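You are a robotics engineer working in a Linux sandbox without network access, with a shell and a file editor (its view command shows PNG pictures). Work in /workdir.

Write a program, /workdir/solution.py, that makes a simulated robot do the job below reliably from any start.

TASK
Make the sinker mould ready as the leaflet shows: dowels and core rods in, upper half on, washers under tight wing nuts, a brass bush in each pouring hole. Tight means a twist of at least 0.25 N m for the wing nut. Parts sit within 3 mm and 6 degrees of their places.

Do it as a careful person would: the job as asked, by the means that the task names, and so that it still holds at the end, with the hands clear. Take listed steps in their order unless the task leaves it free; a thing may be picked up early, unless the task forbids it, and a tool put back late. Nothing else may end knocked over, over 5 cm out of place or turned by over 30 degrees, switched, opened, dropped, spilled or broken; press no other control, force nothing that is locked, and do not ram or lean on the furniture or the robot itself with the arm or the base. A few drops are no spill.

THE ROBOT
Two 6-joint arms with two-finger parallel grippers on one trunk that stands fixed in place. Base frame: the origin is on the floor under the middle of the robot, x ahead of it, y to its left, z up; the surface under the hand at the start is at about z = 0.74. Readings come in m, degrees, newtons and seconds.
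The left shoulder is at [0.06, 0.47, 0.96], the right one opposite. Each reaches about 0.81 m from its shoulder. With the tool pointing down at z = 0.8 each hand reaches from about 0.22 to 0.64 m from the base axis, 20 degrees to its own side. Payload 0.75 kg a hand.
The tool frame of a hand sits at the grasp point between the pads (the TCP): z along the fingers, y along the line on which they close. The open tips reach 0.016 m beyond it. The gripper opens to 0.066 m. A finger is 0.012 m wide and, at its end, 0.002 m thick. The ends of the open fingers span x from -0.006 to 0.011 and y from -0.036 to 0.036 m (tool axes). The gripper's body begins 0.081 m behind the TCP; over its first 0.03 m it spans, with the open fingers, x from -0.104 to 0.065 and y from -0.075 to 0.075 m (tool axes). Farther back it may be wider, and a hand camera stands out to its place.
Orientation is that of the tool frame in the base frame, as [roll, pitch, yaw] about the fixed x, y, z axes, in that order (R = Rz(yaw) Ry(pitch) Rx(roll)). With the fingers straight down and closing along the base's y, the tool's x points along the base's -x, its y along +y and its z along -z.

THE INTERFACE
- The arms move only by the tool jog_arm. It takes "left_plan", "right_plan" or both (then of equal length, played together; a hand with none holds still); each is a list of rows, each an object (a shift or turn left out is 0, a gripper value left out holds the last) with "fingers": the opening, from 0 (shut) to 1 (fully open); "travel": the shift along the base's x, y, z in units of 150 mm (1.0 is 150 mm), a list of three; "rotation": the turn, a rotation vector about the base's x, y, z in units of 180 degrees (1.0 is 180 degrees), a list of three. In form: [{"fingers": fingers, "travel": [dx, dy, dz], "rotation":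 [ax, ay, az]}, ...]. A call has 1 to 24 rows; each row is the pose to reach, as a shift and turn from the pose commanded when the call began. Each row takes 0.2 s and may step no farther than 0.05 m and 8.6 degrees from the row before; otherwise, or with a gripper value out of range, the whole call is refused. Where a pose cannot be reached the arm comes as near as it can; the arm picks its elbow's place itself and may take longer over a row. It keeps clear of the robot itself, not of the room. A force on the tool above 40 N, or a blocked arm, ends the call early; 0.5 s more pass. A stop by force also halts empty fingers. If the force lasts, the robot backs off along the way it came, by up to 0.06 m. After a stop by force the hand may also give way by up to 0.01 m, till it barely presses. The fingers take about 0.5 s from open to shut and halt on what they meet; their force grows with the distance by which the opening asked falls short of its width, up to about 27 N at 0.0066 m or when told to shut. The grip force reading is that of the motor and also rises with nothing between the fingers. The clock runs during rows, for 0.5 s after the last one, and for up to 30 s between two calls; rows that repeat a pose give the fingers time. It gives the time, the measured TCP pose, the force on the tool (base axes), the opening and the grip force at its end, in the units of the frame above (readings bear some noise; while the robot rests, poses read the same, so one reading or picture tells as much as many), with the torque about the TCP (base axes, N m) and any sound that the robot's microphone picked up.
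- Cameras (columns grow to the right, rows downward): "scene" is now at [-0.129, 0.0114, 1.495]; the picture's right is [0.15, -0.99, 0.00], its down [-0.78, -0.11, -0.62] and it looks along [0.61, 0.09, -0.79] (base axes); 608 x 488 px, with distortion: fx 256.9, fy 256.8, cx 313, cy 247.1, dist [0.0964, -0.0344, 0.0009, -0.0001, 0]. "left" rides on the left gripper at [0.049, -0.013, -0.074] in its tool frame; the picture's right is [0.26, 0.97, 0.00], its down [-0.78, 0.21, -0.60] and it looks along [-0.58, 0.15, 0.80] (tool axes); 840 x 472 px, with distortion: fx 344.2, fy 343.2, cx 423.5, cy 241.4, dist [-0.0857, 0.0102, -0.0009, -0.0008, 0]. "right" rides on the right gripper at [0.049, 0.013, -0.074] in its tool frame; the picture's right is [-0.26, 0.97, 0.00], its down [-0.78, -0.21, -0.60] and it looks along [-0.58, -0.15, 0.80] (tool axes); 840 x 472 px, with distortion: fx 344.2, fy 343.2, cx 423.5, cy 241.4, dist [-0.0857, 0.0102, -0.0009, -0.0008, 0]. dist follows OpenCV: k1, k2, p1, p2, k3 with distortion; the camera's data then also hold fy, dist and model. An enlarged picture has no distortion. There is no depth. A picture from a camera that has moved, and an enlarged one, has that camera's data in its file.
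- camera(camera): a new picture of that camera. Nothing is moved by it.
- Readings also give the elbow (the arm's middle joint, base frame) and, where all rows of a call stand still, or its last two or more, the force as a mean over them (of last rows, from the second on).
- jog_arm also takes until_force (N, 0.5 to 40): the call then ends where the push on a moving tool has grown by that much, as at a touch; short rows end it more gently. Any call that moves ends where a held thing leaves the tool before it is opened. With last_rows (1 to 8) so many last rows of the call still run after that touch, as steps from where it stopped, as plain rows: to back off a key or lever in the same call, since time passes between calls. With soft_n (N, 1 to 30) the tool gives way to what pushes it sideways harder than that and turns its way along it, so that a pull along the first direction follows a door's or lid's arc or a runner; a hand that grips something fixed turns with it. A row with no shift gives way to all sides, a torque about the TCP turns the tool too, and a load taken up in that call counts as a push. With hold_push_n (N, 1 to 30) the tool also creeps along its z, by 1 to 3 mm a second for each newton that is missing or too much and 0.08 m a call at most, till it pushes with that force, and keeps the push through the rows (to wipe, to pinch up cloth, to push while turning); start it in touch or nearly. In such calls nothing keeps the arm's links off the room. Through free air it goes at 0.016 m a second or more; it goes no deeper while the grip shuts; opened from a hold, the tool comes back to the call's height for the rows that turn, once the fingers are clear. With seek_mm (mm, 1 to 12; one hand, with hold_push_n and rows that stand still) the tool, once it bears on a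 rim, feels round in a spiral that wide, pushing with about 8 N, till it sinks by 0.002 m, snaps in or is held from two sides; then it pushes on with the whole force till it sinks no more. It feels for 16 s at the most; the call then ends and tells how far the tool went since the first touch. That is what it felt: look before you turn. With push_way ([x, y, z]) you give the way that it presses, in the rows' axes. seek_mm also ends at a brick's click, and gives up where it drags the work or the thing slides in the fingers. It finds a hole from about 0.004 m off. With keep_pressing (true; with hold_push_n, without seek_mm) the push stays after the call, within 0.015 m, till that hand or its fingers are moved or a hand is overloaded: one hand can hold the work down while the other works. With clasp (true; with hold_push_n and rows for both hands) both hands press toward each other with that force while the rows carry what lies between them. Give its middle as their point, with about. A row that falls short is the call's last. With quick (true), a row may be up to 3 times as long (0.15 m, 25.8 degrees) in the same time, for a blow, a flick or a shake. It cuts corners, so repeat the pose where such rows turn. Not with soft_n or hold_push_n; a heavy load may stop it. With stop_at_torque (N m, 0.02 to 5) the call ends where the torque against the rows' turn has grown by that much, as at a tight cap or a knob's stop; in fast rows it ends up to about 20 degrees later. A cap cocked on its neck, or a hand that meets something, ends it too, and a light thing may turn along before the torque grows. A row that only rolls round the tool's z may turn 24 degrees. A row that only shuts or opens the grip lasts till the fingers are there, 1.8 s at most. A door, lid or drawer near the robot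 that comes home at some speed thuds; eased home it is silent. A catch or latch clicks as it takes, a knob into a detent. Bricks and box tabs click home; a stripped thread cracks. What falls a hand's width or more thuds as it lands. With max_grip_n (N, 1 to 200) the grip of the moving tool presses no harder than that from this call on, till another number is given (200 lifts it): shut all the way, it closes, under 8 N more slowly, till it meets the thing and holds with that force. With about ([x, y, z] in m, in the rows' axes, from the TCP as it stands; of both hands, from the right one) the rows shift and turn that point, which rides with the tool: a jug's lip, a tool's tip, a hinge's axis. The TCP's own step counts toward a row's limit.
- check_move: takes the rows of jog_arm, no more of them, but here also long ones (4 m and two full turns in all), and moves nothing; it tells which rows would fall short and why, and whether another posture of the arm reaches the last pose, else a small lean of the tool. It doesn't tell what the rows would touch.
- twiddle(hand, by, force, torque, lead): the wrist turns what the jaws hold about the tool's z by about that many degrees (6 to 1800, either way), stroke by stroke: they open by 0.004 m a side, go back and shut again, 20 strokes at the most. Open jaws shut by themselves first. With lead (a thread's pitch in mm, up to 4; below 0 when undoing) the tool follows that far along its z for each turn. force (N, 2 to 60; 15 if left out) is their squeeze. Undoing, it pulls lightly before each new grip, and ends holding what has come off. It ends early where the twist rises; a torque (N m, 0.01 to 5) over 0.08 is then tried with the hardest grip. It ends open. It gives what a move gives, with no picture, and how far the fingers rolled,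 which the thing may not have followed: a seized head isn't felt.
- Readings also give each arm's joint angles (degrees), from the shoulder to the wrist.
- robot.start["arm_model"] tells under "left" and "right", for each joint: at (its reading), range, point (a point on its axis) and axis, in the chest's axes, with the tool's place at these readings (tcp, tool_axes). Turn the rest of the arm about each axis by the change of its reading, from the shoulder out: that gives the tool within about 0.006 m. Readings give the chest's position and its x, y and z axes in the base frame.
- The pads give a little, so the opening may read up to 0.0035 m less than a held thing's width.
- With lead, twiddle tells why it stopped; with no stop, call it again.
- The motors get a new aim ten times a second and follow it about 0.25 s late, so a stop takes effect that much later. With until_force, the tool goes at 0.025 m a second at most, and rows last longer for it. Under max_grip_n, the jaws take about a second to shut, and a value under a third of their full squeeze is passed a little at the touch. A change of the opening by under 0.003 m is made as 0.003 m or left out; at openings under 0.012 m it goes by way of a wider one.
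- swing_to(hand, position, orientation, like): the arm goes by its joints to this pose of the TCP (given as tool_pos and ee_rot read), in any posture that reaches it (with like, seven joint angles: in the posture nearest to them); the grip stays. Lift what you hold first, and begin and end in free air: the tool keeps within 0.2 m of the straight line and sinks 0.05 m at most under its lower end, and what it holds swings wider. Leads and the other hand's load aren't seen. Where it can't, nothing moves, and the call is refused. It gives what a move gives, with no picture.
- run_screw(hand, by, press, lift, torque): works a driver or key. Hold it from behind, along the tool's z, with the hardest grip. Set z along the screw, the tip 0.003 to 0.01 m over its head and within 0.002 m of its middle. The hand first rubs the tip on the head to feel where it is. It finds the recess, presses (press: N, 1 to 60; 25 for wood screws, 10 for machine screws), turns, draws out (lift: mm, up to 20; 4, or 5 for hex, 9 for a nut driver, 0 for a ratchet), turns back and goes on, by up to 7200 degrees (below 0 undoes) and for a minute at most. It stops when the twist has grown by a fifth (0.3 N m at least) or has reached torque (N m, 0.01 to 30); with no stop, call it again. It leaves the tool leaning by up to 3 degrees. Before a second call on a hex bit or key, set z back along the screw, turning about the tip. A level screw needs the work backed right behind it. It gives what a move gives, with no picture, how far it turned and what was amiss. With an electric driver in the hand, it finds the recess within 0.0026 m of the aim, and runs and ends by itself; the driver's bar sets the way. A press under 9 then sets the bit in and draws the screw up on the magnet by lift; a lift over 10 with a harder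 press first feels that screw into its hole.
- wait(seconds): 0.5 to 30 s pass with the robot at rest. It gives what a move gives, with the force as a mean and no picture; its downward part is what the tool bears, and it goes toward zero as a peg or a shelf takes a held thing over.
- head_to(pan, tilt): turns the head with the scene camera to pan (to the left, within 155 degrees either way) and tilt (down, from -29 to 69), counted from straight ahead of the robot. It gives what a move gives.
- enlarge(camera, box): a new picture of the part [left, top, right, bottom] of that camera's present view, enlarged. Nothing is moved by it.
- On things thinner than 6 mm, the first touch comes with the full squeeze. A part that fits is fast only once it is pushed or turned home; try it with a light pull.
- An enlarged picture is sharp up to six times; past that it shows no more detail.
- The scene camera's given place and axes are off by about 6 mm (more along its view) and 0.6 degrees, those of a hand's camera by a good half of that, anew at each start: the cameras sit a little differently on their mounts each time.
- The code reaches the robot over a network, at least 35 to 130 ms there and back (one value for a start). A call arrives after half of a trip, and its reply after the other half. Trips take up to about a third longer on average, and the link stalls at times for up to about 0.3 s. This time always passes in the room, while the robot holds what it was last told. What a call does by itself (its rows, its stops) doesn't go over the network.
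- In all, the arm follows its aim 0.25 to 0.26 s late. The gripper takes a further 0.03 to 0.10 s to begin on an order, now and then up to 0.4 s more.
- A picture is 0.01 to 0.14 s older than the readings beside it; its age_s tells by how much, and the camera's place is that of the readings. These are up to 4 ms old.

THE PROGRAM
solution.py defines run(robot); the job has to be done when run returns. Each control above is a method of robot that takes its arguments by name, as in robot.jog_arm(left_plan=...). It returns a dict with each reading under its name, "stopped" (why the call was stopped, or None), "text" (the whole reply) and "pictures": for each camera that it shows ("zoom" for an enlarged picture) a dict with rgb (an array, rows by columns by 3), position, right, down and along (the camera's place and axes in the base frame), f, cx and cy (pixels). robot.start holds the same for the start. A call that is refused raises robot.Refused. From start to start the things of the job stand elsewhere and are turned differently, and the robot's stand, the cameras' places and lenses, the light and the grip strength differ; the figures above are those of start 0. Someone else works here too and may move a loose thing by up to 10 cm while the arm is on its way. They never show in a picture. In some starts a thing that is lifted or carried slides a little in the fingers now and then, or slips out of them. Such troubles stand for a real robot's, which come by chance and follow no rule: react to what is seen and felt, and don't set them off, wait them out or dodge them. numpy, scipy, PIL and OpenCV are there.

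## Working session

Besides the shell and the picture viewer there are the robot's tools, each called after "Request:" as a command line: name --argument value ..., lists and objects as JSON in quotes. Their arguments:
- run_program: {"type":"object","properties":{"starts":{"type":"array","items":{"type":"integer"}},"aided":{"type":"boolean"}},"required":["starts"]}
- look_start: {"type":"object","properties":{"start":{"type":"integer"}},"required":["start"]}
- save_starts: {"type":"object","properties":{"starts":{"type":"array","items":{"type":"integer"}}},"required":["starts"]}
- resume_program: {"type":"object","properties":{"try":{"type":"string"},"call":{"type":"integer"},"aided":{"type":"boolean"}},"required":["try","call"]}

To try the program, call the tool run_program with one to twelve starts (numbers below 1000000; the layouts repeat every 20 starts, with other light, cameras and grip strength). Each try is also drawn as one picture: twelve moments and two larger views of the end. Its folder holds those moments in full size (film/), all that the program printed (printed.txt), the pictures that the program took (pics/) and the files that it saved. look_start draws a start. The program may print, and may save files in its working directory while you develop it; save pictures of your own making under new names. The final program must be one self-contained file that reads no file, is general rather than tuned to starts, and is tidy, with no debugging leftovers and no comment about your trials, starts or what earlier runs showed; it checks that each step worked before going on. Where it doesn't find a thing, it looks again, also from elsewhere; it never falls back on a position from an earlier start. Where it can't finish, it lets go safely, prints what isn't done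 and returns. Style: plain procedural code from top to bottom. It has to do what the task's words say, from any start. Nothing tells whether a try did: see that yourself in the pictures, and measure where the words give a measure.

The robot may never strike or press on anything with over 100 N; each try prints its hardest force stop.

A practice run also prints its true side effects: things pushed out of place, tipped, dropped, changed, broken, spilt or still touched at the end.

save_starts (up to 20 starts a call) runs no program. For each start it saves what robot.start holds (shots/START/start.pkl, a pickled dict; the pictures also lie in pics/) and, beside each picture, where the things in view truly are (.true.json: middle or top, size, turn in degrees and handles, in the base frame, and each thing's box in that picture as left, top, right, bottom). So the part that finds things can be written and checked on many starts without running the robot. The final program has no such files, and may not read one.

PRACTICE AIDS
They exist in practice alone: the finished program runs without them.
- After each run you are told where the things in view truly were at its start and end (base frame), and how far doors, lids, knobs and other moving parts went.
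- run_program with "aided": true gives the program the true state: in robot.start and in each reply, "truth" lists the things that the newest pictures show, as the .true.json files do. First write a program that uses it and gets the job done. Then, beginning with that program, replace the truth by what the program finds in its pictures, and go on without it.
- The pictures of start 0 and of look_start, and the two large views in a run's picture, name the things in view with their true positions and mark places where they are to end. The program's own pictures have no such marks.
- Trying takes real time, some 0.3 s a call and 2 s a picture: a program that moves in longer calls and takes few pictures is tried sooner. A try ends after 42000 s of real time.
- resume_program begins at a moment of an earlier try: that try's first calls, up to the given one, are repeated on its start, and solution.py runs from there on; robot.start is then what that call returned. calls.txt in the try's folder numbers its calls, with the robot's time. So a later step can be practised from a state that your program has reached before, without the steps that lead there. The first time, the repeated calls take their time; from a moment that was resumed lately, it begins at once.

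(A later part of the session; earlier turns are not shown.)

```bash
cd /workdir; wc -l src/*.py
```

```text
   167 src/p1_geom.py
    99 src/p2_forms.py
   120 src/p3_arm.py
   348 src/p4_see.py
   337 src/p5_find.py
   349 src/p6_plan.py
   162 src/p7_move.py
   382 src/p8_handle.py
   296 src/p9_job.py
  2260 total
```

```bash
cd /workdir; cat src/p1_geom.py src/p2_forms.py src/p3_arm.py
```

```text
"""Makes the sinker mould ready.

Everything on the bench is a wire model that is laid on the edges in the pictures. One Kalman filter holds
the places of the things together with the errors of the cameras and of the arms' readings. Each part is
taken to its seat by the cheapest chain of grips, and is set down on the way where it has to be turned up
or passed to the other hand.
"""
from itertools import product

import cv2
import numpy as np
from scipy.spatial.transform import Rotation

MM = 0.001
DEG = np.pi / 180
TABLE = 0.74
EX, EY, EZ = np.eye(3)
HANDS = ("left", "right")


class Record:
    """Named values."""

    def __init__(self, **values):
        vars(self).update(values)


class Trouble(Exception):
    """A step did not go as it should."""


# ---------------------------------------------------------------- poses

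def unit(v):
    return v / np.maximum(np.linalg.norm(v, axis=-1, keepdims=True), 1e-12)


def turn(vector):
    return cv2.Rodrigues(np.asarray(vector, float))[0]


def turn_of(R):
    return Rotation.from_matrix(R).as_rotvec()


def pose(p=(0, 0, 0), R=np.eye(3)):
    T = np.eye(4)
    T[:3, :3], T[:3, 3] = R, p
    return T


def spin(axis, angle):
    """Poses turned by one angle or many about the x (0), y (1) or z (2) axis."""
    T = np.zeros(np.shape(angle) + (4, 4))
    i, j = (axis + 1) % 3, (axis + 2) % 3
    T[..., i, i] = T[..., j, j] = np.cos(angle)
    T[..., j, i], T[..., i, j] = np.sin(angle), -np.sin(angle)
    T[..., axis, axis] = T[..., 3, 3] = 1
    return T


def inverse(T):
    return pose(-T[:3, :3].T @ T[:3, 3], T[:3, :3].T)


def apply(T, points):
    return np.asarray(points) @ T[:3, :3].T + T[:3, 3]


def nudge(T, d):
    """T shifted by d[:3] and turned about its own origin by d[3:], both in the outer axes."""
    return pose(T[:3, 3] + d[:3], turn(d[3:]) @ T[:3, :3])


def gap(A, B):
    """The nudge that takes B to A."""
    return np.r_[A[:3, 3] - B[:3, 3], turn_of(A[:3, :3] @ B[:3, :3].T)]


def lever(start, end):
    """Restates a nudge about the point start as one about the point end."""
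    M = np.eye(6)
    M[:3, 3:] = np.cross(np.eye(3), end - start).T
    return M


def both(R):
    """Restates a nudge given in the axes R in the outer axes."""
    return np.kron(np.eye(2), R)


def raised(T, height):
    return pose(EZ * height) @ T


def yaw_of(T):
    return np.arctan2(T[1, 0], T[0, 0])


def angle_between(a, b):
    return np.arccos(np.clip(a @ b, -1, 1))


def doubt(shift, angle):
    """The covariance of a nudge from its deviations in millimetres and degrees, one for all axes or one each."""
    return np.diag(np.r_[np.ones(3) * shift * MM, np.ones(3) * angle * DEG] ** 2)


# ---------------------------------------------------------------- wire models (millimetres)

def loft(lo, hi, smooth=False, trust=(1, 1, 1), colour=None):
    """A convex solid between two polygons; trust weighs its lower, side and upper edges."""
    lo, hi = np.array(lo, float) * MM, np.array(hi, float) * MM
    middle = (lo + hi).mean(0) / 2
    lo2, hi2 = np.roll(lo, -1, 0), np.roll(hi, -1, 0)
    normals = np.vstack([np.cross(hi2 - lo, hi - lo2), np.cross(lo, lo2).sum(0), np.cross(hi, hi2).sum(0)])
    anchors = np.vstack([(lo + lo2 + hi + hi2) / 4, lo.mean(0), hi.mean(0)])
    normals = unit(normals) * np.sign((normals * (anchors - middle)).sum(1, keepdims=True))
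    edges = []
    for i in range(len(lo)):
        edges += [(lo[i], lo2[i], normals[i], normals[-2], True, trust[0]),
                  (lo[i], hi[i], normals[i], normals[(i - 1) % len(lo)], not smooth, trust[1]),
                  (hi[i], hi2[i], normals[i], normals[-1], True, trust[2])]
    corners = np.vstack([lo, hi])
    return dict(edges=edges, corners=corners, normals=normals, offsets=(normals * anchors).sum(1), colour=colour,
                middle=middle, radius=np.linalg.norm(corners - middle, axis=1).max())


def box(x0, x1, y0, y1, z0, z1, trust=(1, 1, 1), colour=None):
    plan = [(x0, y0), (x1, y0), (x1, y1), (x0, y1)]
    return loft([(x, y, z0) for x, y in plan], [(x, y, z1) for x, y in plan], False, trust, colour)


def oval(x, y, z, rx, ry=None, count=24):
    a = np.arange(count) * 2 * np.pi / count
    grow = 2 / (1 + np.cos(np.pi / count))
    return np.c_[x + grow * rx * np.cos(a), y + grow * (ry or rx) * np.sin(a), np.full(count, z)]


def round_bar(x, y, z0, z1, r0, r1=None, trust=(1, 1, 1), colour=None):
    return loft(oval(x, y, z0, r0), oval(x, y, z1, r1 or r0), True, trust, colour)


def mark(points, normal=EZ, trust=1, closed=True):
    """A line drawn on a face, such as the rim of a hole."""
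    points = np.array(points, float) * MM
    ends = zip(points, np.roll(points, -1, 0) if closed else points[1:])
    return dict(edges=[(a, b, normal, normal, True, trust) for a, b in ends])


def shape(step, *pieces):
    """The pieces' solids, and their edges as points about step millimetres apart."""
    rows = []
    for piece in pieces:
        for a, b, n1, n2, sharp, trust in piece["edges"]:
            length = np.linalg.norm(b - a)
            count = int(length / (step * MM) + 0.63) or 1
            rows += [(a + (b - a) * (i + 0.5) / count, (b - a) / length, n1, n2, sharp,
                      trust * min(1, length / count / (step * MM)) ** 0.5) for i in range(count) if trust]
    names = ("point", "tangent", "n1", "n2", "sharp", "trust")
    form = Record(**{name: np.array(column) for name, column in zip(names, zip(*rows))})
    form.solids = [piece for piece in pieces if "corners" in piece]
    form.corners = np.vstack([solid["corners"] for solid in form.solids])
    form.middle = (form.corners.min(0) + form.corners.max(0)) / 2
    form.radius = np.linalg.norm(form.corners - form.middle, axis=1).max()
    return form


# The mould base has its origin under the middle of its plate, x along the row of cavities and the ledge at -y.
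BLOCK_Y, BLOCK_TOP, UPPER_TOP, STUD_TOP = 18, 32, 48, 60
STUD_X, DOWEL_X, DOWEL_Y = (-106, 106), (-89, 89), 15
CAVITY_X = (-68, -34, 0, 34, 68)
BOARD_TOP = 12


def base_pieces():
    y, z = BLOCK_Y, BLOCK_TOP
    pieces = [box(-130, 130, -55, 55, 0, 9.7, (0.05, 0.3, 0.5), "dark"),
              box(-84, 84, -45, y - 26, 9.7, 25, (0.1, 0.3, 0.3), "dark"),
              box(-120, 120, y - 26, y + 26, 9.7, z, (0.3, 1, 1), "grey"),
              box(-84, 84, -45, -41.5, 25, 28, (0, 0.3, 0.3))]
    for i, x in enumerate(CAVITY_X):
        pieces.append(mark(oval(x, y, z, 6.5 + 0.74 * i, 9.7 + 1.1 * i), trust=0.7))
        pieces += [mark([(x + s, y + t * 16, z), (x + s, y + t * 25, z)], trust=0.5, closed=False)
                   for s in (-2.15, 2.15) for t in (-1, 1)]
    pieces += [round_bar(x, y, z, STUD_TOP - 0.5, 3.9, trust=(0.3, 0.7, 0.3)) for x in STUD_X]
    pieces += [mark(oval(x, y + DOWEL_Y, z, 5.1)) for x in DOWEL_X]
    pieces += [mark([(x, y - 26, 11), (x, y - 26, z - 1)], -EY, closed=False) for x in (-112, -100)]
    return pieces


def upper_pieces(y, z):
    """The upper half with its middle at y and z."""
    holes = [(x, y, 5.2) for x in CAVITY_X] + [(x, y, 4.7) for x in STUD_X] + [(x, y + DOWEL_Y, 5.3) for x in DOWEL_X]
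    return [box(-120, 120, y - 26, y + 26, z - 8, z + 8, (0.3, 1, 1)),
            box(-120, 120, y - 26, y + 26, z + 7, z + 8, (0, 0, 0), "grey"),
            box(-112, -100, y - 25.9, y - 17, z + 7, z + 8.05, (0, 0, 1), "red"),
            *[mark(oval(*middle, z + 8, r)) for *middle, r in holes]]


def nut_board_form():
    return shape(6, box(-130, 130, -110, 110, 0, BOARD_TOP, (0, 0.3, 1), "wood"),
                 box(-45, 45, -25, 1, BOARD_TOP, 22, (0.2, 0.5, 0.7)),
                 *[mark(oval(x, -12, 22, 5.6), trust=1.5) for x in (-25, 25)],
                 *[round_bar(x, -65, BOARD_TOP, 16.6, 2.6, trust=(0, 0.3, 0.3)) for x in (30, 90)],
                 *[round_bar(x, -65, BOARD_TOP, top, r, trust=(0, 0, 0)) for x in (-30, -90) for top, r in ((19, 7), (23, 2.6))])


def rod_board_form():
    return shape(6, box(-130, 130, -110, 110, 0, BOARD_TOP, (0, 0.3, 1), "wood"),
                 box(-115, 115, 52, 78, BOARD_TOP, 22, (0.2, 0.5, 0.7)),
                 box(-115, 115, -15, -9, BOARD_TOP, 16.5, (0.1, 0.3, 0.3)),
                 *[mark(oval(46 * i, 65, 22, 5.6), trust=1.5) for i in range(-2, 3)])


def nut_form():
    wing = np.array([(7.5, 0, -8.5), (18.2, 0, -0.4), (19.1, 0, 5.3), (17.3, 0, 9.2), (11.7, 0, 9.5), (6.7, 0, 0.6)])
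    return shape(1.3, round_bar(0, 0, -10, -0.6, 7.8, colour="grey"),
                 *[loft(wing * [s, 1, 1] - 1.8 * EY, wing * [s, 1, 1] + 1.8 * EY, colour="grey") for s in (-1, 1)],
                 mark(oval(0, 0, -10, 4.55), -EZ, 0.7), mark(oval(0, 0, -0.6, 4.55), EZ, 0.7))


def finger_form(side):
    """One finger in the tool's axes with the jaws shut; only its tip is true enough to be fitted."""
    mirror = np.array([1, side, 1])
    tip = np.array([(-1.75, 0, 16.7), (8.1, 0, 16.7), (8.1, 1.7, 16.7), (-1.75, 1.7, 16.7)]) * mirror
    waist = np.array([(-9.75, 2.2, -6.3), (12.85, 2.4, -6.3), (12.7, 11.7, -6.3), (-9.75, 11.7, -6.3)]) * mirror
    root = 2 * waist - tip
    heel = np.array([(-27, 7, -60), (21, 7, -60), (21, 38, -60), (-27, 38, -60)]) * mirror
    knuckle = [oval(8, -48, y, 18, count=12)[:, [0, 2, 1]] * mirror for y in (6, 28)]
    return shape(0.9, loft(waist, tip, True, (0, 1, 1)),
                 *[loft(*ends, trust=(0, 0, 0)) for ends in ((root, waist), (heel, root), knuckle)])


# A small part has its origin in its middle and z along its axis: up when it is seated, for a rod toward its tip.
FORMS = {
    "base": shape(4, *base_pieces()), "upper": shape(4, *upper_pieces(0, 0)),
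    "mould": shape(4, *base_pieces(), *upper_pieces(BLOCK_Y, UPPER_TOP - 8)),
    "nut board": nut_board_form(), "rod board": rod_board_form(), "nut": nut_form(),
    "dowel": shape(1.5, round_bar(0, 0, -13.7, 12.5, 4.85, trust=(0.3, 1, 0.3), colour="dark"),
                   round_bar(0, 0, -15, -13.7, 3.6, 4.85, (0.3, 0.7, 0), "dark"),
                   round_bar(0, 0, 12.5, 15, 4.85, 3.7, (0, 1, 1), "dark")),
    "washer": shape(1.5, round_bar(0, 0, -2, 2, 10.9, colour="dark"),
                    mark(oval(0, 0, 2, 4.5), EZ, 0.5), mark(oval(0, 0, -2, 4.5), -EZ, 0.5)),
    "rod": shape(2.5, box(-6.1, 6.1, -6.1, 6.1, -44, -14.5, colour="orange"),
                 round_bar(0, 0, -14.5, 43.5, 1.8, trust=(0.3, 1, 0.7), colour="dark")),
    "bush": shape(2, round_bar(0, 0, -3.4, 11.2, 10.8, colour="brass"),
                  round_bar(0, 0, -11, -3.4, 4.5, trust=(1, 1, 0.3), colour="brass")),
    "finger -": finger_form(-1), "finger +": finger_form(1),
    "gripper": shape(50, box(-115, 66, -22, 22, -130, -72), box(-25, 30, -80, 80, -130, -70),
                     box(-45, 45, -45, 45, -260, -100)),
}
# The base is called the mould once the upper half is on it.
BOARDS = ("nut board", "rod board")
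FITTINGS = ("base", *BOARDS, "mould")
LARGE = FITTINGS + ("upper",)
ROUND = ("bush", "dowel", "washer")
PARTS = dict(dowel=2, rod=5, upper=1, washer=2, nut=2, bush=5)

# Where the parts belong, in the axes of the base.
SEATS = {"dowel": [pose(MM * np.array([x, BLOCK_Y + DOWEL_Y, BLOCK_TOP])) for x in DOWEL_X],
         "rod": [pose(MM * np.array([x, 4.5, BLOCK_TOP])) @ spin(0, -np.pi / 2) for x in CAVITY_X],
         "upper": [pose(MM * np.array([0, BLOCK_Y, UPPER_TOP - 8]))],
         "washer": [pose(MM * np.array([x, BLOCK_Y, UPPER_TOP + 2])) for x in STUD_X],
         "nut": [pose(MM * np.array([x, BLOCK_Y, UPPER_TOP + 14])) for x in STUD_X],
         "bush": [pose(MM * np.array([x, BLOCK_Y, UPPER_TOP + 3.4])) for x in CAVITY_X]}

# ---------------------------------------------------------------- the arms

SHOULDER = {"left": np.array([0.06, 0.47, 0.96]), "right": np.array([0.06, -0.47, 0.96])}
UPPER_ARM, FOREARM, WRIST_TO_TCP = np.array([0.06, 0, 0.3]), 0.3, 0.2
JOINT_AXES = (2, 1, 1, 0, 1, 0)
JOINT_LOW, JOINT_HIGH = np.array([[-100, -70, 20, -130, 10, -174], [100, 70, 165, 130, 124, 174]]) * DEG
LONGEST_REACH = 0.599
STIFFNESS = np.array([43, 265, 227, 10, 37, 10.4])
FRICTION_LAG = np.array([0.11, 1.1, 0.45, 0.1, 0.25, 0.15]) * DEG
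DOWN = spin(1, np.pi)


def chain(hand, q):
    """The tool's pose, and a point on the axis and the axis of each joint, at the joint angles q."""
    links = (SHOULDER[hand], 0 * EX, UPPER_ARM, FOREARM * EX, 0 * EX, 0 * EX)
    T, points, axes = np.eye(4), [], []
    for link, axis, angle in zip(links, JOINT_AXES, q - [0, 0, np.pi / 2, 0, 0, 0]):
        T = T @ pose(link) @ spin(axis, angle)
        points.append(T[:3, 3])
        axes.append(T[:3, axis])
    return T @ pose(WRIST_TO_TCP * EX) @ spin(1, np.pi / 2), np.array(points), np.array(axes)


def joints_for(hand, T):
    """The joint angles for one tool pose or many, and how far the wrist then is from the shoulder."""
    wrist = T[..., :3, 3] - WRIST_TO_TCP * T[..., :3, 2] - SHOULDER[hand]
    reach = np.linalg.norm(wrist, axis=-1)
    upper, crook = np.linalg.norm(UPPER_ARM), np.arctan2(UPPER_ARM[0], UPPER_ARM[2])
    waist = np.arctan2(wrist[..., 1], wrist[..., 0])
    shoulder = (np.arctan2(np.hypot(wrist[..., 0], wrist[..., 1]), wrist[..., 2]) - crook
                - np.arccos(np.clip((upper ** 2 + reach ** 2 - FOREARM ** 2) / (2 * upper * reach), -1, 1)))
    elbow = np.pi + crook - np.arccos(np.clip((upper ** 2 + FOREARM ** 2 - reach ** 2) / (2 * upper * FOREARM), -1, 1))
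    M = spin(1, np.pi / 2 - shoulder - elbow) @ spin(2, -waist) @ T @ spin(1, -np.pi / 2)
    return np.stack([waist, shoulder, elbow, np.arctan2(M[..., 1, 0], -M[..., 2, 0]),
                     np.arccos(np.clip(M[..., 0, 0], -1, 1)), np.arctan2(M[..., 0, 1], M[..., 0, 2])], -1), reach


def yielding(hand, q, load, pull=(0, 0, 0)):
    """How far the joints give way under the arm's weight, a load (kg) and a pull (N) that the tool exerts."""
    T, points, axes = chain(hand, q)
    torque = np.zeros(6)
    for place, count, force in ((points[2], 2, 16.6 * EZ), (points[3], 3, 4.9 * EZ),
                                (T[:3, 3], 6, (0.7 + 9.8 * load) * EZ + pull)):
        torque[:count] += (axes[:count] * np.cross(place - points[:count], force)).sum(1)
    return torque / STIFFNESS


# The filter's state: the scene camera's error, then for each arm the errors of its joints' zeros, of its stand,
# what is left over near its present posture and the error of its camera's mount, then a nudge for each thing.
SCENE = slice(0, 6)
ZEROS, STAND, LOCAL, MOUNT = ({hand: slice(6 + 24 * i + 6 * k, 12 + 24 * i + 6 * k) for i, hand in enumerate(HANDS)}
                              for k in range(4))
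FIRST_THING = 54
LOCAL_DOUBT = doubt(0.45, 0.13)


def stand_of(job, hand):
    return nudge(pose(SHOULDER[hand]), job.error[STAND[hand]]) @ pose(-SHOULDER[hand])


def tool_of(job, hand, q=None):
    """Where the tool truly is when the joints read q, or now."""
    q = job.arms[hand].q if q is None else q
    return nudge(stand_of(job, hand) @ chain(hand, q + job.error[ZEROS[hand]])[0], job.error[LOCAL[hand]])


def readings_for(job, hand, T):
    """What the joints read with the tool truly at one pose or many, and the wrist's reach."""
    local = job.error[LOCAL[hand]]
    T = np.array(T)
    T[..., :3, :3] = turn(-local[3:]) @ T[..., :3, :3]
    T[..., :3, 3] -= local[:3]
    q, reach = joints_for(hand, inverse(stand_of(job, hand)) @ T)
    return q - job.error[ZEROS[hand]], reach


def solve(job, hand, T):
    q, reach = readings_for(job, hand, T)
    if np.any(reach > LONGEST_REACH) or np.any(q < JOINT_LOW) or np.any(q > JOINT_HIGH):
        raise Trouble(f"out of the {hand} hand's reach")
    return q


def tool_sway(job, hand, point):
    """How errors of the state nudge the tool, about point."""
    T, points, axes = chain(hand, job.arms[hand].q + job.error[ZEROS[hand]])
    M = np.zeros((6, len(job.P)))
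    M[:, ZEROS[hand]] = np.vstack([np.cross(axes, point - points).T, axes.T])
    M[:, STAND[hand]] = lever(SHOULDER[hand], point)
    M[:, LOCAL[hand]] = lever(T[:3, 3], point)
    return M


def loosen(job, hand, keep):
    """Forgets all but the share keep of what is known about the arm's error near its last posture."""
    part = LOCAL[hand]
    job.error[part] *= keep
    job.P[part] *= keep
    job.P[:, part] *= keep
    job.P[part, part] += (1 - keep ** 2) * LOCAL_DOUBT


def note_posture(job, hand, T):
    arm = job.arms[hand]
    moved = gap(T, arm.read)
    loosen(job, hand, np.exp(-np.linalg.norm(moved[:3]) / 0.25 - np.linalg.norm(moved[3:]) / 1.5))
    arm.read, arm.q = T, joints_for(hand, T)[0]


def read_pose(reply, hand):
    return pose(reply[hand + "_tool_pos"], Rotation.from_euler("xyz", reply[hand + "_ee_rot"], degrees=True).as_matrix())


def note_readings(job, reply):
    for hand, arm in job.arms.items():
        note_posture(job, hand, read_pose(reply, hand))
        arm.opening, arm.force = reply[hand + "_opening"], np.array(reply[hand + "_wrist_force"])
        arm.torque = -arm.read[:3, 2] @ reply[hand + "_moment"]
```

```bash
cd /workdir; cat src/p4_see.py
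```

```text
# ---------------------------------------------------------------- edges in pictures

def camera_pose(picture):
    axes = Rotation.from_matrix(np.c_[picture["right"], picture["down"], picture["along"]]).as_matrix()
    return pose(picture["position"], axes)


def contrast(slope, level):
    """How strong a change of colour is; a change of brightness alone, as at a shadow, counts less."""
    change = slope / (level + 20)
    bright = change.mean(-1, keepdims=True)
    return np.sqrt(bright[..., 0] ** 2 + 4 * ((change - bright) ** 2).sum(-1))


def make_view(picture, camera):
    """An enlarged picture, which has no distortion, made ready for fitting."""
    image = picture["rgb"].astype(np.float32)
    view = Record(camera=camera, read=camera_pose(picture), f=picture["f"], edges=None, colours=None, screens=[],
                  centre=np.array([picture["cx"], picture["cy"]]), size=np.array(image.shape[1::-1]),
                  smooth=cv2.GaussianBlur(image, (0, 0), 0.9), level=cv2.GaussianBlur(image, (0, 0), 5))
    few = view.smooth[::4]
    view.grain = 2 * np.median(contrast((few[:, 2:] - few[:, :-2]) / 2, view.level[::4, 1:-1]))
    return view


def project(view, points):
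    """The pixels and depths of points."""
    local = apply(inverse(view.T), points)
    depth = local[..., 2:]
    return local[..., :2] / np.maximum(depth, 0.005) * view.f + view.centre, depth[..., 0]


def within(view, pixels, border):
    return (pixels > border).all(-1) & (pixels < view.size - 1 - border).all(-1)


def pixel_slopes(view, points, origin):
    """How the pixels of points change with a nudge of their body about origin."""
    x, y, z = apply(inverse(view.T), points).T
    shift = np.stack([np.c_[1 / z, 0 * z, -x / z ** 2], np.c_[0 * z, 1 / z, -y / z ** 2]], 1) * view.f @ view.T[:3, :3].T
    return np.concatenate([shift, np.cross((points - origin)[:, None], shift)], 2)


def hidden_by(form, T, points, eye, margin):
    """Which points a form at T, grown by margin, hides from the eye."""
    back = inverse(T)
    points, eye = apply(back, points), apply(back, eye)
    rays = eye - points
    ways = unit(rays)

    def passing(middle, radius):
        to = middle - eye
        return np.flatnonzero(to @ to - (ways @ to) ** 2 < (radius + 2 * abs(margin)) ** 2)

    hidden = np.zeros(len(points), bool)
    for solid in form.solids if len(passing(form.middle, form.radius)) else ():
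        near = passing(solid["middle"], solid["radius"])
        room = solid["offsets"] + margin - points[near] @ solid["normals"].T
        speed = rays[near] @ solid["normals"].T
        t = room / np.where(np.abs(speed) < 1e-9, 1e-9, speed)
        hidden[near] |= np.where(speed <= -1e-9, t, 0).max(1, initial=0) < np.where(speed > -1e-9, t, 1).min(1, initial=1)
    return hidden


def in_sight(view, points, blockers):
    pixels, depth = project(view, points)
    keep = (depth > 0.015) & within(view, pixels, 4)
    for form, T, margin in blockers:
        if keep.any():
            keep[keep] = ~hidden_by(form, T, points[keep], view.T[:3, 3], margin)
    return keep


def outline(view, form, T, blockers):
    """The edge points of a form that a view shows: their trust, places, pixels and normals in the picture."""
    way = unit(apply(inverse(T), view.T[:3, 3]) - form.point)
    a, b = (form.n1 * way).sum(1), (form.n2 * way).sum(1)
    index = np.flatnonzero((a * b < 0) | (form.sharp & (np.maximum(a, b) > 0.12)))
    index = index[in_sight(view, apply(T, form.point[index]), [(form, T, -0.2 * MM)] + blockers)]
    points = apply(T, form.point[index])
    pixels = project(view, points)[0]
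    along = project(view, points + 0.1 * MM * form.tangent[index] @ T[:3, :3].T)[0] - pixels
    return form.trust[index], points, pixels, unit(along[:, ::-1] * [1, -1])


def sample(image, pixels):
    pixels = pixels.astype(np.float32)
    return cv2.remap(image, pixels[..., 0], pixels[..., 1], cv2.INTER_LINEAR, borderMode=cv2.BORDER_REPLICATE)


def nearest_edges(view, pixels, normals, blur):
    """For each pixel, how far along its normal the picture has an edge within about blur, and how surely (0 to 1)."""
    reach = int(3 * blur + 1)
    line = pixels[:, None] + np.arange(-reach - 2, reach + 3)[None, :, None] * normals[:, None]
    side = 1.5 * normals[:, None, ::-1] * [1, -1]
    colour = sum(sample(view.smooth, line + k * side) for k in (-1, 0, 1)) / 3
    strength = contrast((colour[:, 2:] - colour[:, :-2]) / 2, sample(view.level, pixels[:, None]))
    left, here, right = strength[:, :-2], strength[:, 1:-1], strength[:, 2:]
    peak = (here > left) & (here >= right)
    offset = np.arange(-reach, reach + 1) + 0.5 * (left - right) / np.minimum(left - 2 * here + right, -1e-9) * peak
    above = np.maximum(here - view.grain, 0)
    weight = peak * above / (above + 0.03) * np.exp(-offset ** 2 / (2 * blur ** 2))
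    total = weight.sum(1)
    return (weight * offset).sum(1) / (total + 1e-9), total / (total + 0.15)


def edge_maps(view, blur):
    """For eight directions of the normal, how near each pixel of the halved picture is to such an edge."""
    if view.edges is None:
        small, level = cv2.pyrDown(view.smooth), cv2.pyrDown(view.level)
        du, dv = cv2.Sobel(small, -1, 1, 0) / 8, cv2.Sobel(small, -1, 0, 1) / 8
        s = np.stack([contrast(np.cos(a) * du + np.sin(a) * dv, level) for a in np.arange(8) * np.pi / 8], -1)
        above = np.maximum(s - s.mean(-1, keepdims=True) - 0.5 * view.grain, 0)
        view.edges = {0: (above / (above + 0.015)).astype(np.float32)}
    level = max(1, int(round(2 * np.log2(blur))))
    if level not in view.edges:
        view.edges[level] = np.dstack([cv2.GaussianBlur(view.edges[0][..., k:k + 4], (0, 0), 2 ** (level / 2 - 1))
                                       for k in (0, 4)])
    return view.edges[level]


def edge_score(maps, pixels, normals, trust):
    way = np.round(np.arctan2(normals[..., 1], normals[..., 0]) / (np.pi / 8)).astype(int) % 8
    at = np.clip(np.round(pixels / 2).astype(int), 0, np.array(maps.shape[1::-1]) - 1)
    return maps[at[..., 1], at[..., 0], way] @ trust / trust.sum()


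def search(view, trust, pixels, normals, slopes, spread):
    """The nudge, drawn from the covariance spread, that lays an outline best on the picture's edges."""
    dice = np.random.default_rng(0)
    pick = dice.permutation(len(pixels))[:300]
    trust, pixels, normals = trust[pick], pixels[pick].astype(np.float32), normals[pick]
    root = np.linalg.cholesky(spread + 1e-14 * np.eye(6))
    moves = (slopes[pick] @ root).astype(np.float32)
    scale = np.sqrt((moves ** 2).sum((1, 2)).mean())
    count = int(np.clip(80 * scale, 500, 3000))
    tries, width = dice.normal(size=(count, 6)) * dice.uniform(0.2, 1.3, (count, 1)), 1.0
    while True:
        moved = pixels + np.tensordot(tries.astype(np.float32), moves, (1, 2))
        score = edge_score(edge_maps(view, max(1.5, 0.25 * width * scale)), moved, normals, trust)
        best = tries[np.argsort(-score * (1 - 0.004 * (tries ** 2).sum(1)))[:count // 100 + 10]]
        if width * scale < 2.5:
            return root @ best[0]
        width *= 0.6
        tries = np.vstack([best, np.repeat(best, 30, 0) + 0.5 * width * dice.normal(size=(30 * len(best), 6))])


def fit(view, form, T, spread, blockers, d=None):
    """Lays a form, believed at T with the covariance spread, on a view, beginning at the nudge d if one is given.

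    Gives the nudge, what the edges tell of it as an information matrix and vector, the share of the outline
    that lies on edges and the outline's weight; or None where too little of the form is in sight.
    """
    trust, points, pixels, normals = outline(view, form, T if d is None else nudge(T, d), blockers)
    if trust.sum() < 10:
        return None
    if d is None:
        slopes = pixel_slopes(view, points, T[:3, 3])
        across = np.einsum("ni,nij->nj", normals, slopes)
        vague = np.sqrt(((across @ spread) * across).sum(1).mean()) > 1.8
        d = search(view, trust, pixels, normals, slopes, spread) if vague else np.zeros(6)
    for blur in (2.6, 2, 1.5, 1.2, 1.2):
        placed = nudge(T, d)
        trust, points, pixels, normals = outline(view, form, placed, blockers)
        if trust.sum() < 8:
            return None
        offset, sure = nearest_edges(view, pixels, normals, blur)
        across = np.einsum("ni,nij->nj", normals, pixel_slopes(view, points, placed[:3, 3]))
        weighed = across.T * trust * sure / (2 * blur ** 2)
        H = weighed @ across
        g = weighed @ offset + H @ d
        d = spread @ np.linalg.solve(np.eye(6) + H @ spread, g)
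    return Record(d=d, H=H, g=g, support=trust @ sure / trust.sum(), weight=trust.sum(), T=nudge(T, d))


# ---------------------------------------------------------------- the filter

def place_of(job, thing):
    """A thing's pose on the bench; one that is held is kept in the axes of its tool."""
    return tool_of(job, thing.hand) @ thing.T if thing.hand else thing.T


def believe(job, thing, T, spread, hand=None, sway=None):
    """Enters a thing at T, in doubt by spread and by the errors sway @ state of what it was placed by."""
    thing.T, thing.hand, thing.seat = T, hand, None
    job.P[thing.slot] = job.P[:, thing.slot] = 0
    job.P[thing.slot, thing.slot] = spread
    if sway is not None:
        job.P[thing.slot] += sway @ job.P
        job.P[:, thing.slot] += job.P @ sway.T


def believe_on_base(job, thing, local, spread):
    """Enters a part at a pose and with a doubt that are given in the axes of the base."""
    T, axes, sway = job.base.T @ local, both(job.base.T[:3, :3]), np.zeros((6, len(job.P)))
    sway[:, job.base.slot] = lever(job.base.T[:3, 3], T[:3, 3])
    believe(job, thing, T, axes @ spread @ axes.T, sway=sway)


def lose(job, thing):
    """Counts a thing as missing, with a hint where to look for it first."""
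    job.hints.append((thing.kind, place_of(job, thing)))
    thing.T, thing.hand, thing.sure, thing.surveyed = None, None, False, False
    carry_along(job)


def carry_along(job):
    """Keeps what is seated or on a stud with the base; a seated upper half is a piece of the mould's own model."""
    for thing in job.things:
        if thing.seat is not None:
            thing.T = None if job.base.T is None or thing.kind == "upper" else job.base.T @ thing.seat
        elif thing.stud is not None and (thing.T is None or job.base.T is None):
            thing.T = None if job.base.T is None else raised(job.base.T @ thing.stud, 4 * MM)


def shake(job, thing, shift, angle):
    """Allows for a thing having moved by some millimetres and degrees; what is heavy stays flat on the bench."""
    flat = np.array([1, 1, 0, 0, 0, 1]) if thing.kind in FITTINGS else 1
    job.P[thing.slot, thing.slot] += doubt(shift, angle) * flat


def known(job, *kinds):
    return [thing for thing in job.things if thing.T is not None and (not kinds or thing.kind in kinds)]


def loose(job, *kinds):
    """The parts that lie somewhere but in a seat or in a hand."""
    return [thing for thing in known(job, *kinds or PARTS) if thing.seat is None and not thing.hand]


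def missing(job, *kinds):
    return [thing for thing in job.things if thing.T is None and thing.seat is None and (not kinds or thing.kind in kinds)]


def fingers_of(job, hand):
    half = job.arms[hand].opening / 2
    return [Record(kind=kind, T=pose(side * half * EY), hand=hand, slot=None)
            for kind, side in (("finger -", -1), ("finger +", 1))]


def aim_view(job, view):
    """Sets a view's pose to where its camera truly is."""
    if view.camera == "scene":
        view.T = nudge(view.read, job.error[SCENE])
    else:
        view.T = tool_of(job, view.camera) @ nudge(job.arms[view.camera].mount, job.error[MOUNT[view.camera]])


def relative_sway(job, view, thing):
    """How errors of the state nudge a thing against the camera of a view."""
    point = place_of(job, thing)[:3, 3]
    M = tool_sway(job, thing.hand, point) if thing.hand else np.zeros((6, len(job.P)))
    if thing.slot:
        M[:, thing.slot] = both(tool_of(job, thing.hand)[:3, :3]) if thing.hand else np.eye(6)
    if view.camera == "scene":
        M[:, SCENE] = -lever(view.T[:3, 3], point)
    else:
        M -= tool_sway(job, view.camera, point)
        M[:, MOUNT[view.camera]] = -lever(view.T[:3, 3], point) @ both(tool_of(job, view.camera)[:3, :3])
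    if thing.kind in ROUND:
        axis = place_of(job, thing)[:3, 2]
        M[3:] -= np.outer(axis, axis @ M[3:])
    return M


def learn(job, M, spread, H, g):
    """Takes in information (H, g) about the nudge M @ state, whose covariance before it was spread."""
    gain = job.P @ M.T @ np.linalg.inv(np.eye(6) + H @ spread)
    change = gain @ g
    job.P -= gain @ H @ M @ job.P
    job.P = (job.P + job.P.T) / 2
    job.error += change[:FIRST_THING]
    for thing in known(job):
        thing.T = nudge(thing.T, change[thing.slot])
    carry_along(job)


def blockers_for(job, view, thing):
    fingers = fingers_of(job, view.camera) if view.camera in HANDS else []
    others = [other for other in known(job) + fingers if other is not thing and (other.slot or other.kind != thing.kind)]
    return view.screens + [(FORMS[other.kind], place_of(job, other), (-0.2 if other.kind in LARGE else 0.7) * MM)
                           for other in others]


def model_doubt(view, thing, T):
    """What a wire model's own faults and a blurred outline leave open, however many edges agree."""
    radius = FORMS[thing.kind].radius
    ray = T[:3, 3] - view.T[:3, 3]
    spread = doubt(0.12, 0.15 / (radius / MM) / DEG)
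    spread[:3, :3] += np.outer(ray, ray) * ((1.5 if thing.kind == "nut" else 0.22) * MM / radius) ** 2
    return spread


def sight(job, view, thing, d=None, least=0):
    """Fits a thing in a view, and learns from it if the picture bears the fit out."""
    aim_view(job, view)
    T, M = place_of(job, thing), relative_sway(job, view, thing)
    spread = M @ job.P @ M.T + model_doubt(view, thing, T)
    blockers = blockers_for(job, view, thing)
    found = fit(view, FORMS[thing.kind], T, spread, blockers, d)
    if found:
        found.good = found.support > least and borne_out(job, view, thing.kind, found, blockers)
        if found.good:
            learn(job, M, spread, found.H, found.g)
    return found


def rough_shift(job, view, anchor):
    """The nudge of the anchor by which all that is well known falls on the edges of a badly aimed view."""
    aim_view(job, view)
    sure = [thing for thing in known(job) if not thing.hand]
    lines = [outline(view, FORMS[thing.kind], thing.T, blockers_for(job, view, thing)) for thing in sure]
    trust, points, pixels, normals = (np.concatenate(column) for column in zip(*lines))
    M = relative_sway(job, view, anchor)
    return search(view, trust, pixels, normals, pixel_slopes(view, points, anchor.T[:3, 3]), M @ job.P @ M.T)


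def hand_view(job, hand):
    picture = job.robot.enlarge(camera=hand, box=[120, 0, 720, 337])["pictures"]["zoom"]
    view = make_view(picture, hand)
    note_posture(job, hand, view.read @ inverse(job.arms[hand].mount))
    return view


def look(job, hand, besides=None, rough=False):
    """Takes a picture with a hand's camera, learns from the large things in it and gives the view."""
    view = hand_view(job, hand)
    if job.arms[hand].held is None:
        for finger in fingers_of(job, hand):
            sight(job, view, finger)
    aim_view(job, view)
    things = [thing for thing in known(job, *LARGE) if not thing.hand and thing is not besides]
    weights = [outline(view, FORMS[thing.kind], place_of(job, thing), [])[0].sum() for thing in things]
    for rank, i in enumerate(np.argsort(weights)[::-1]):
        if weights[i] > 30:
            sight(job, view, things[i], rough_shift(job, view, things[i]) if rough and not rank else None)
    return view


def follow_up(job, view, thing, slight, great):
    """Finds a thing again that may have moved slightly or, if that fits poorly, more (millimetres and degrees)."""
    for moved, least in ((slight, 0.7), (great, 0)):
        shake(job, thing, *moved)
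        found = sight(job, view, thing, least=least)
        if found and found.good:
            return found
    return None
```

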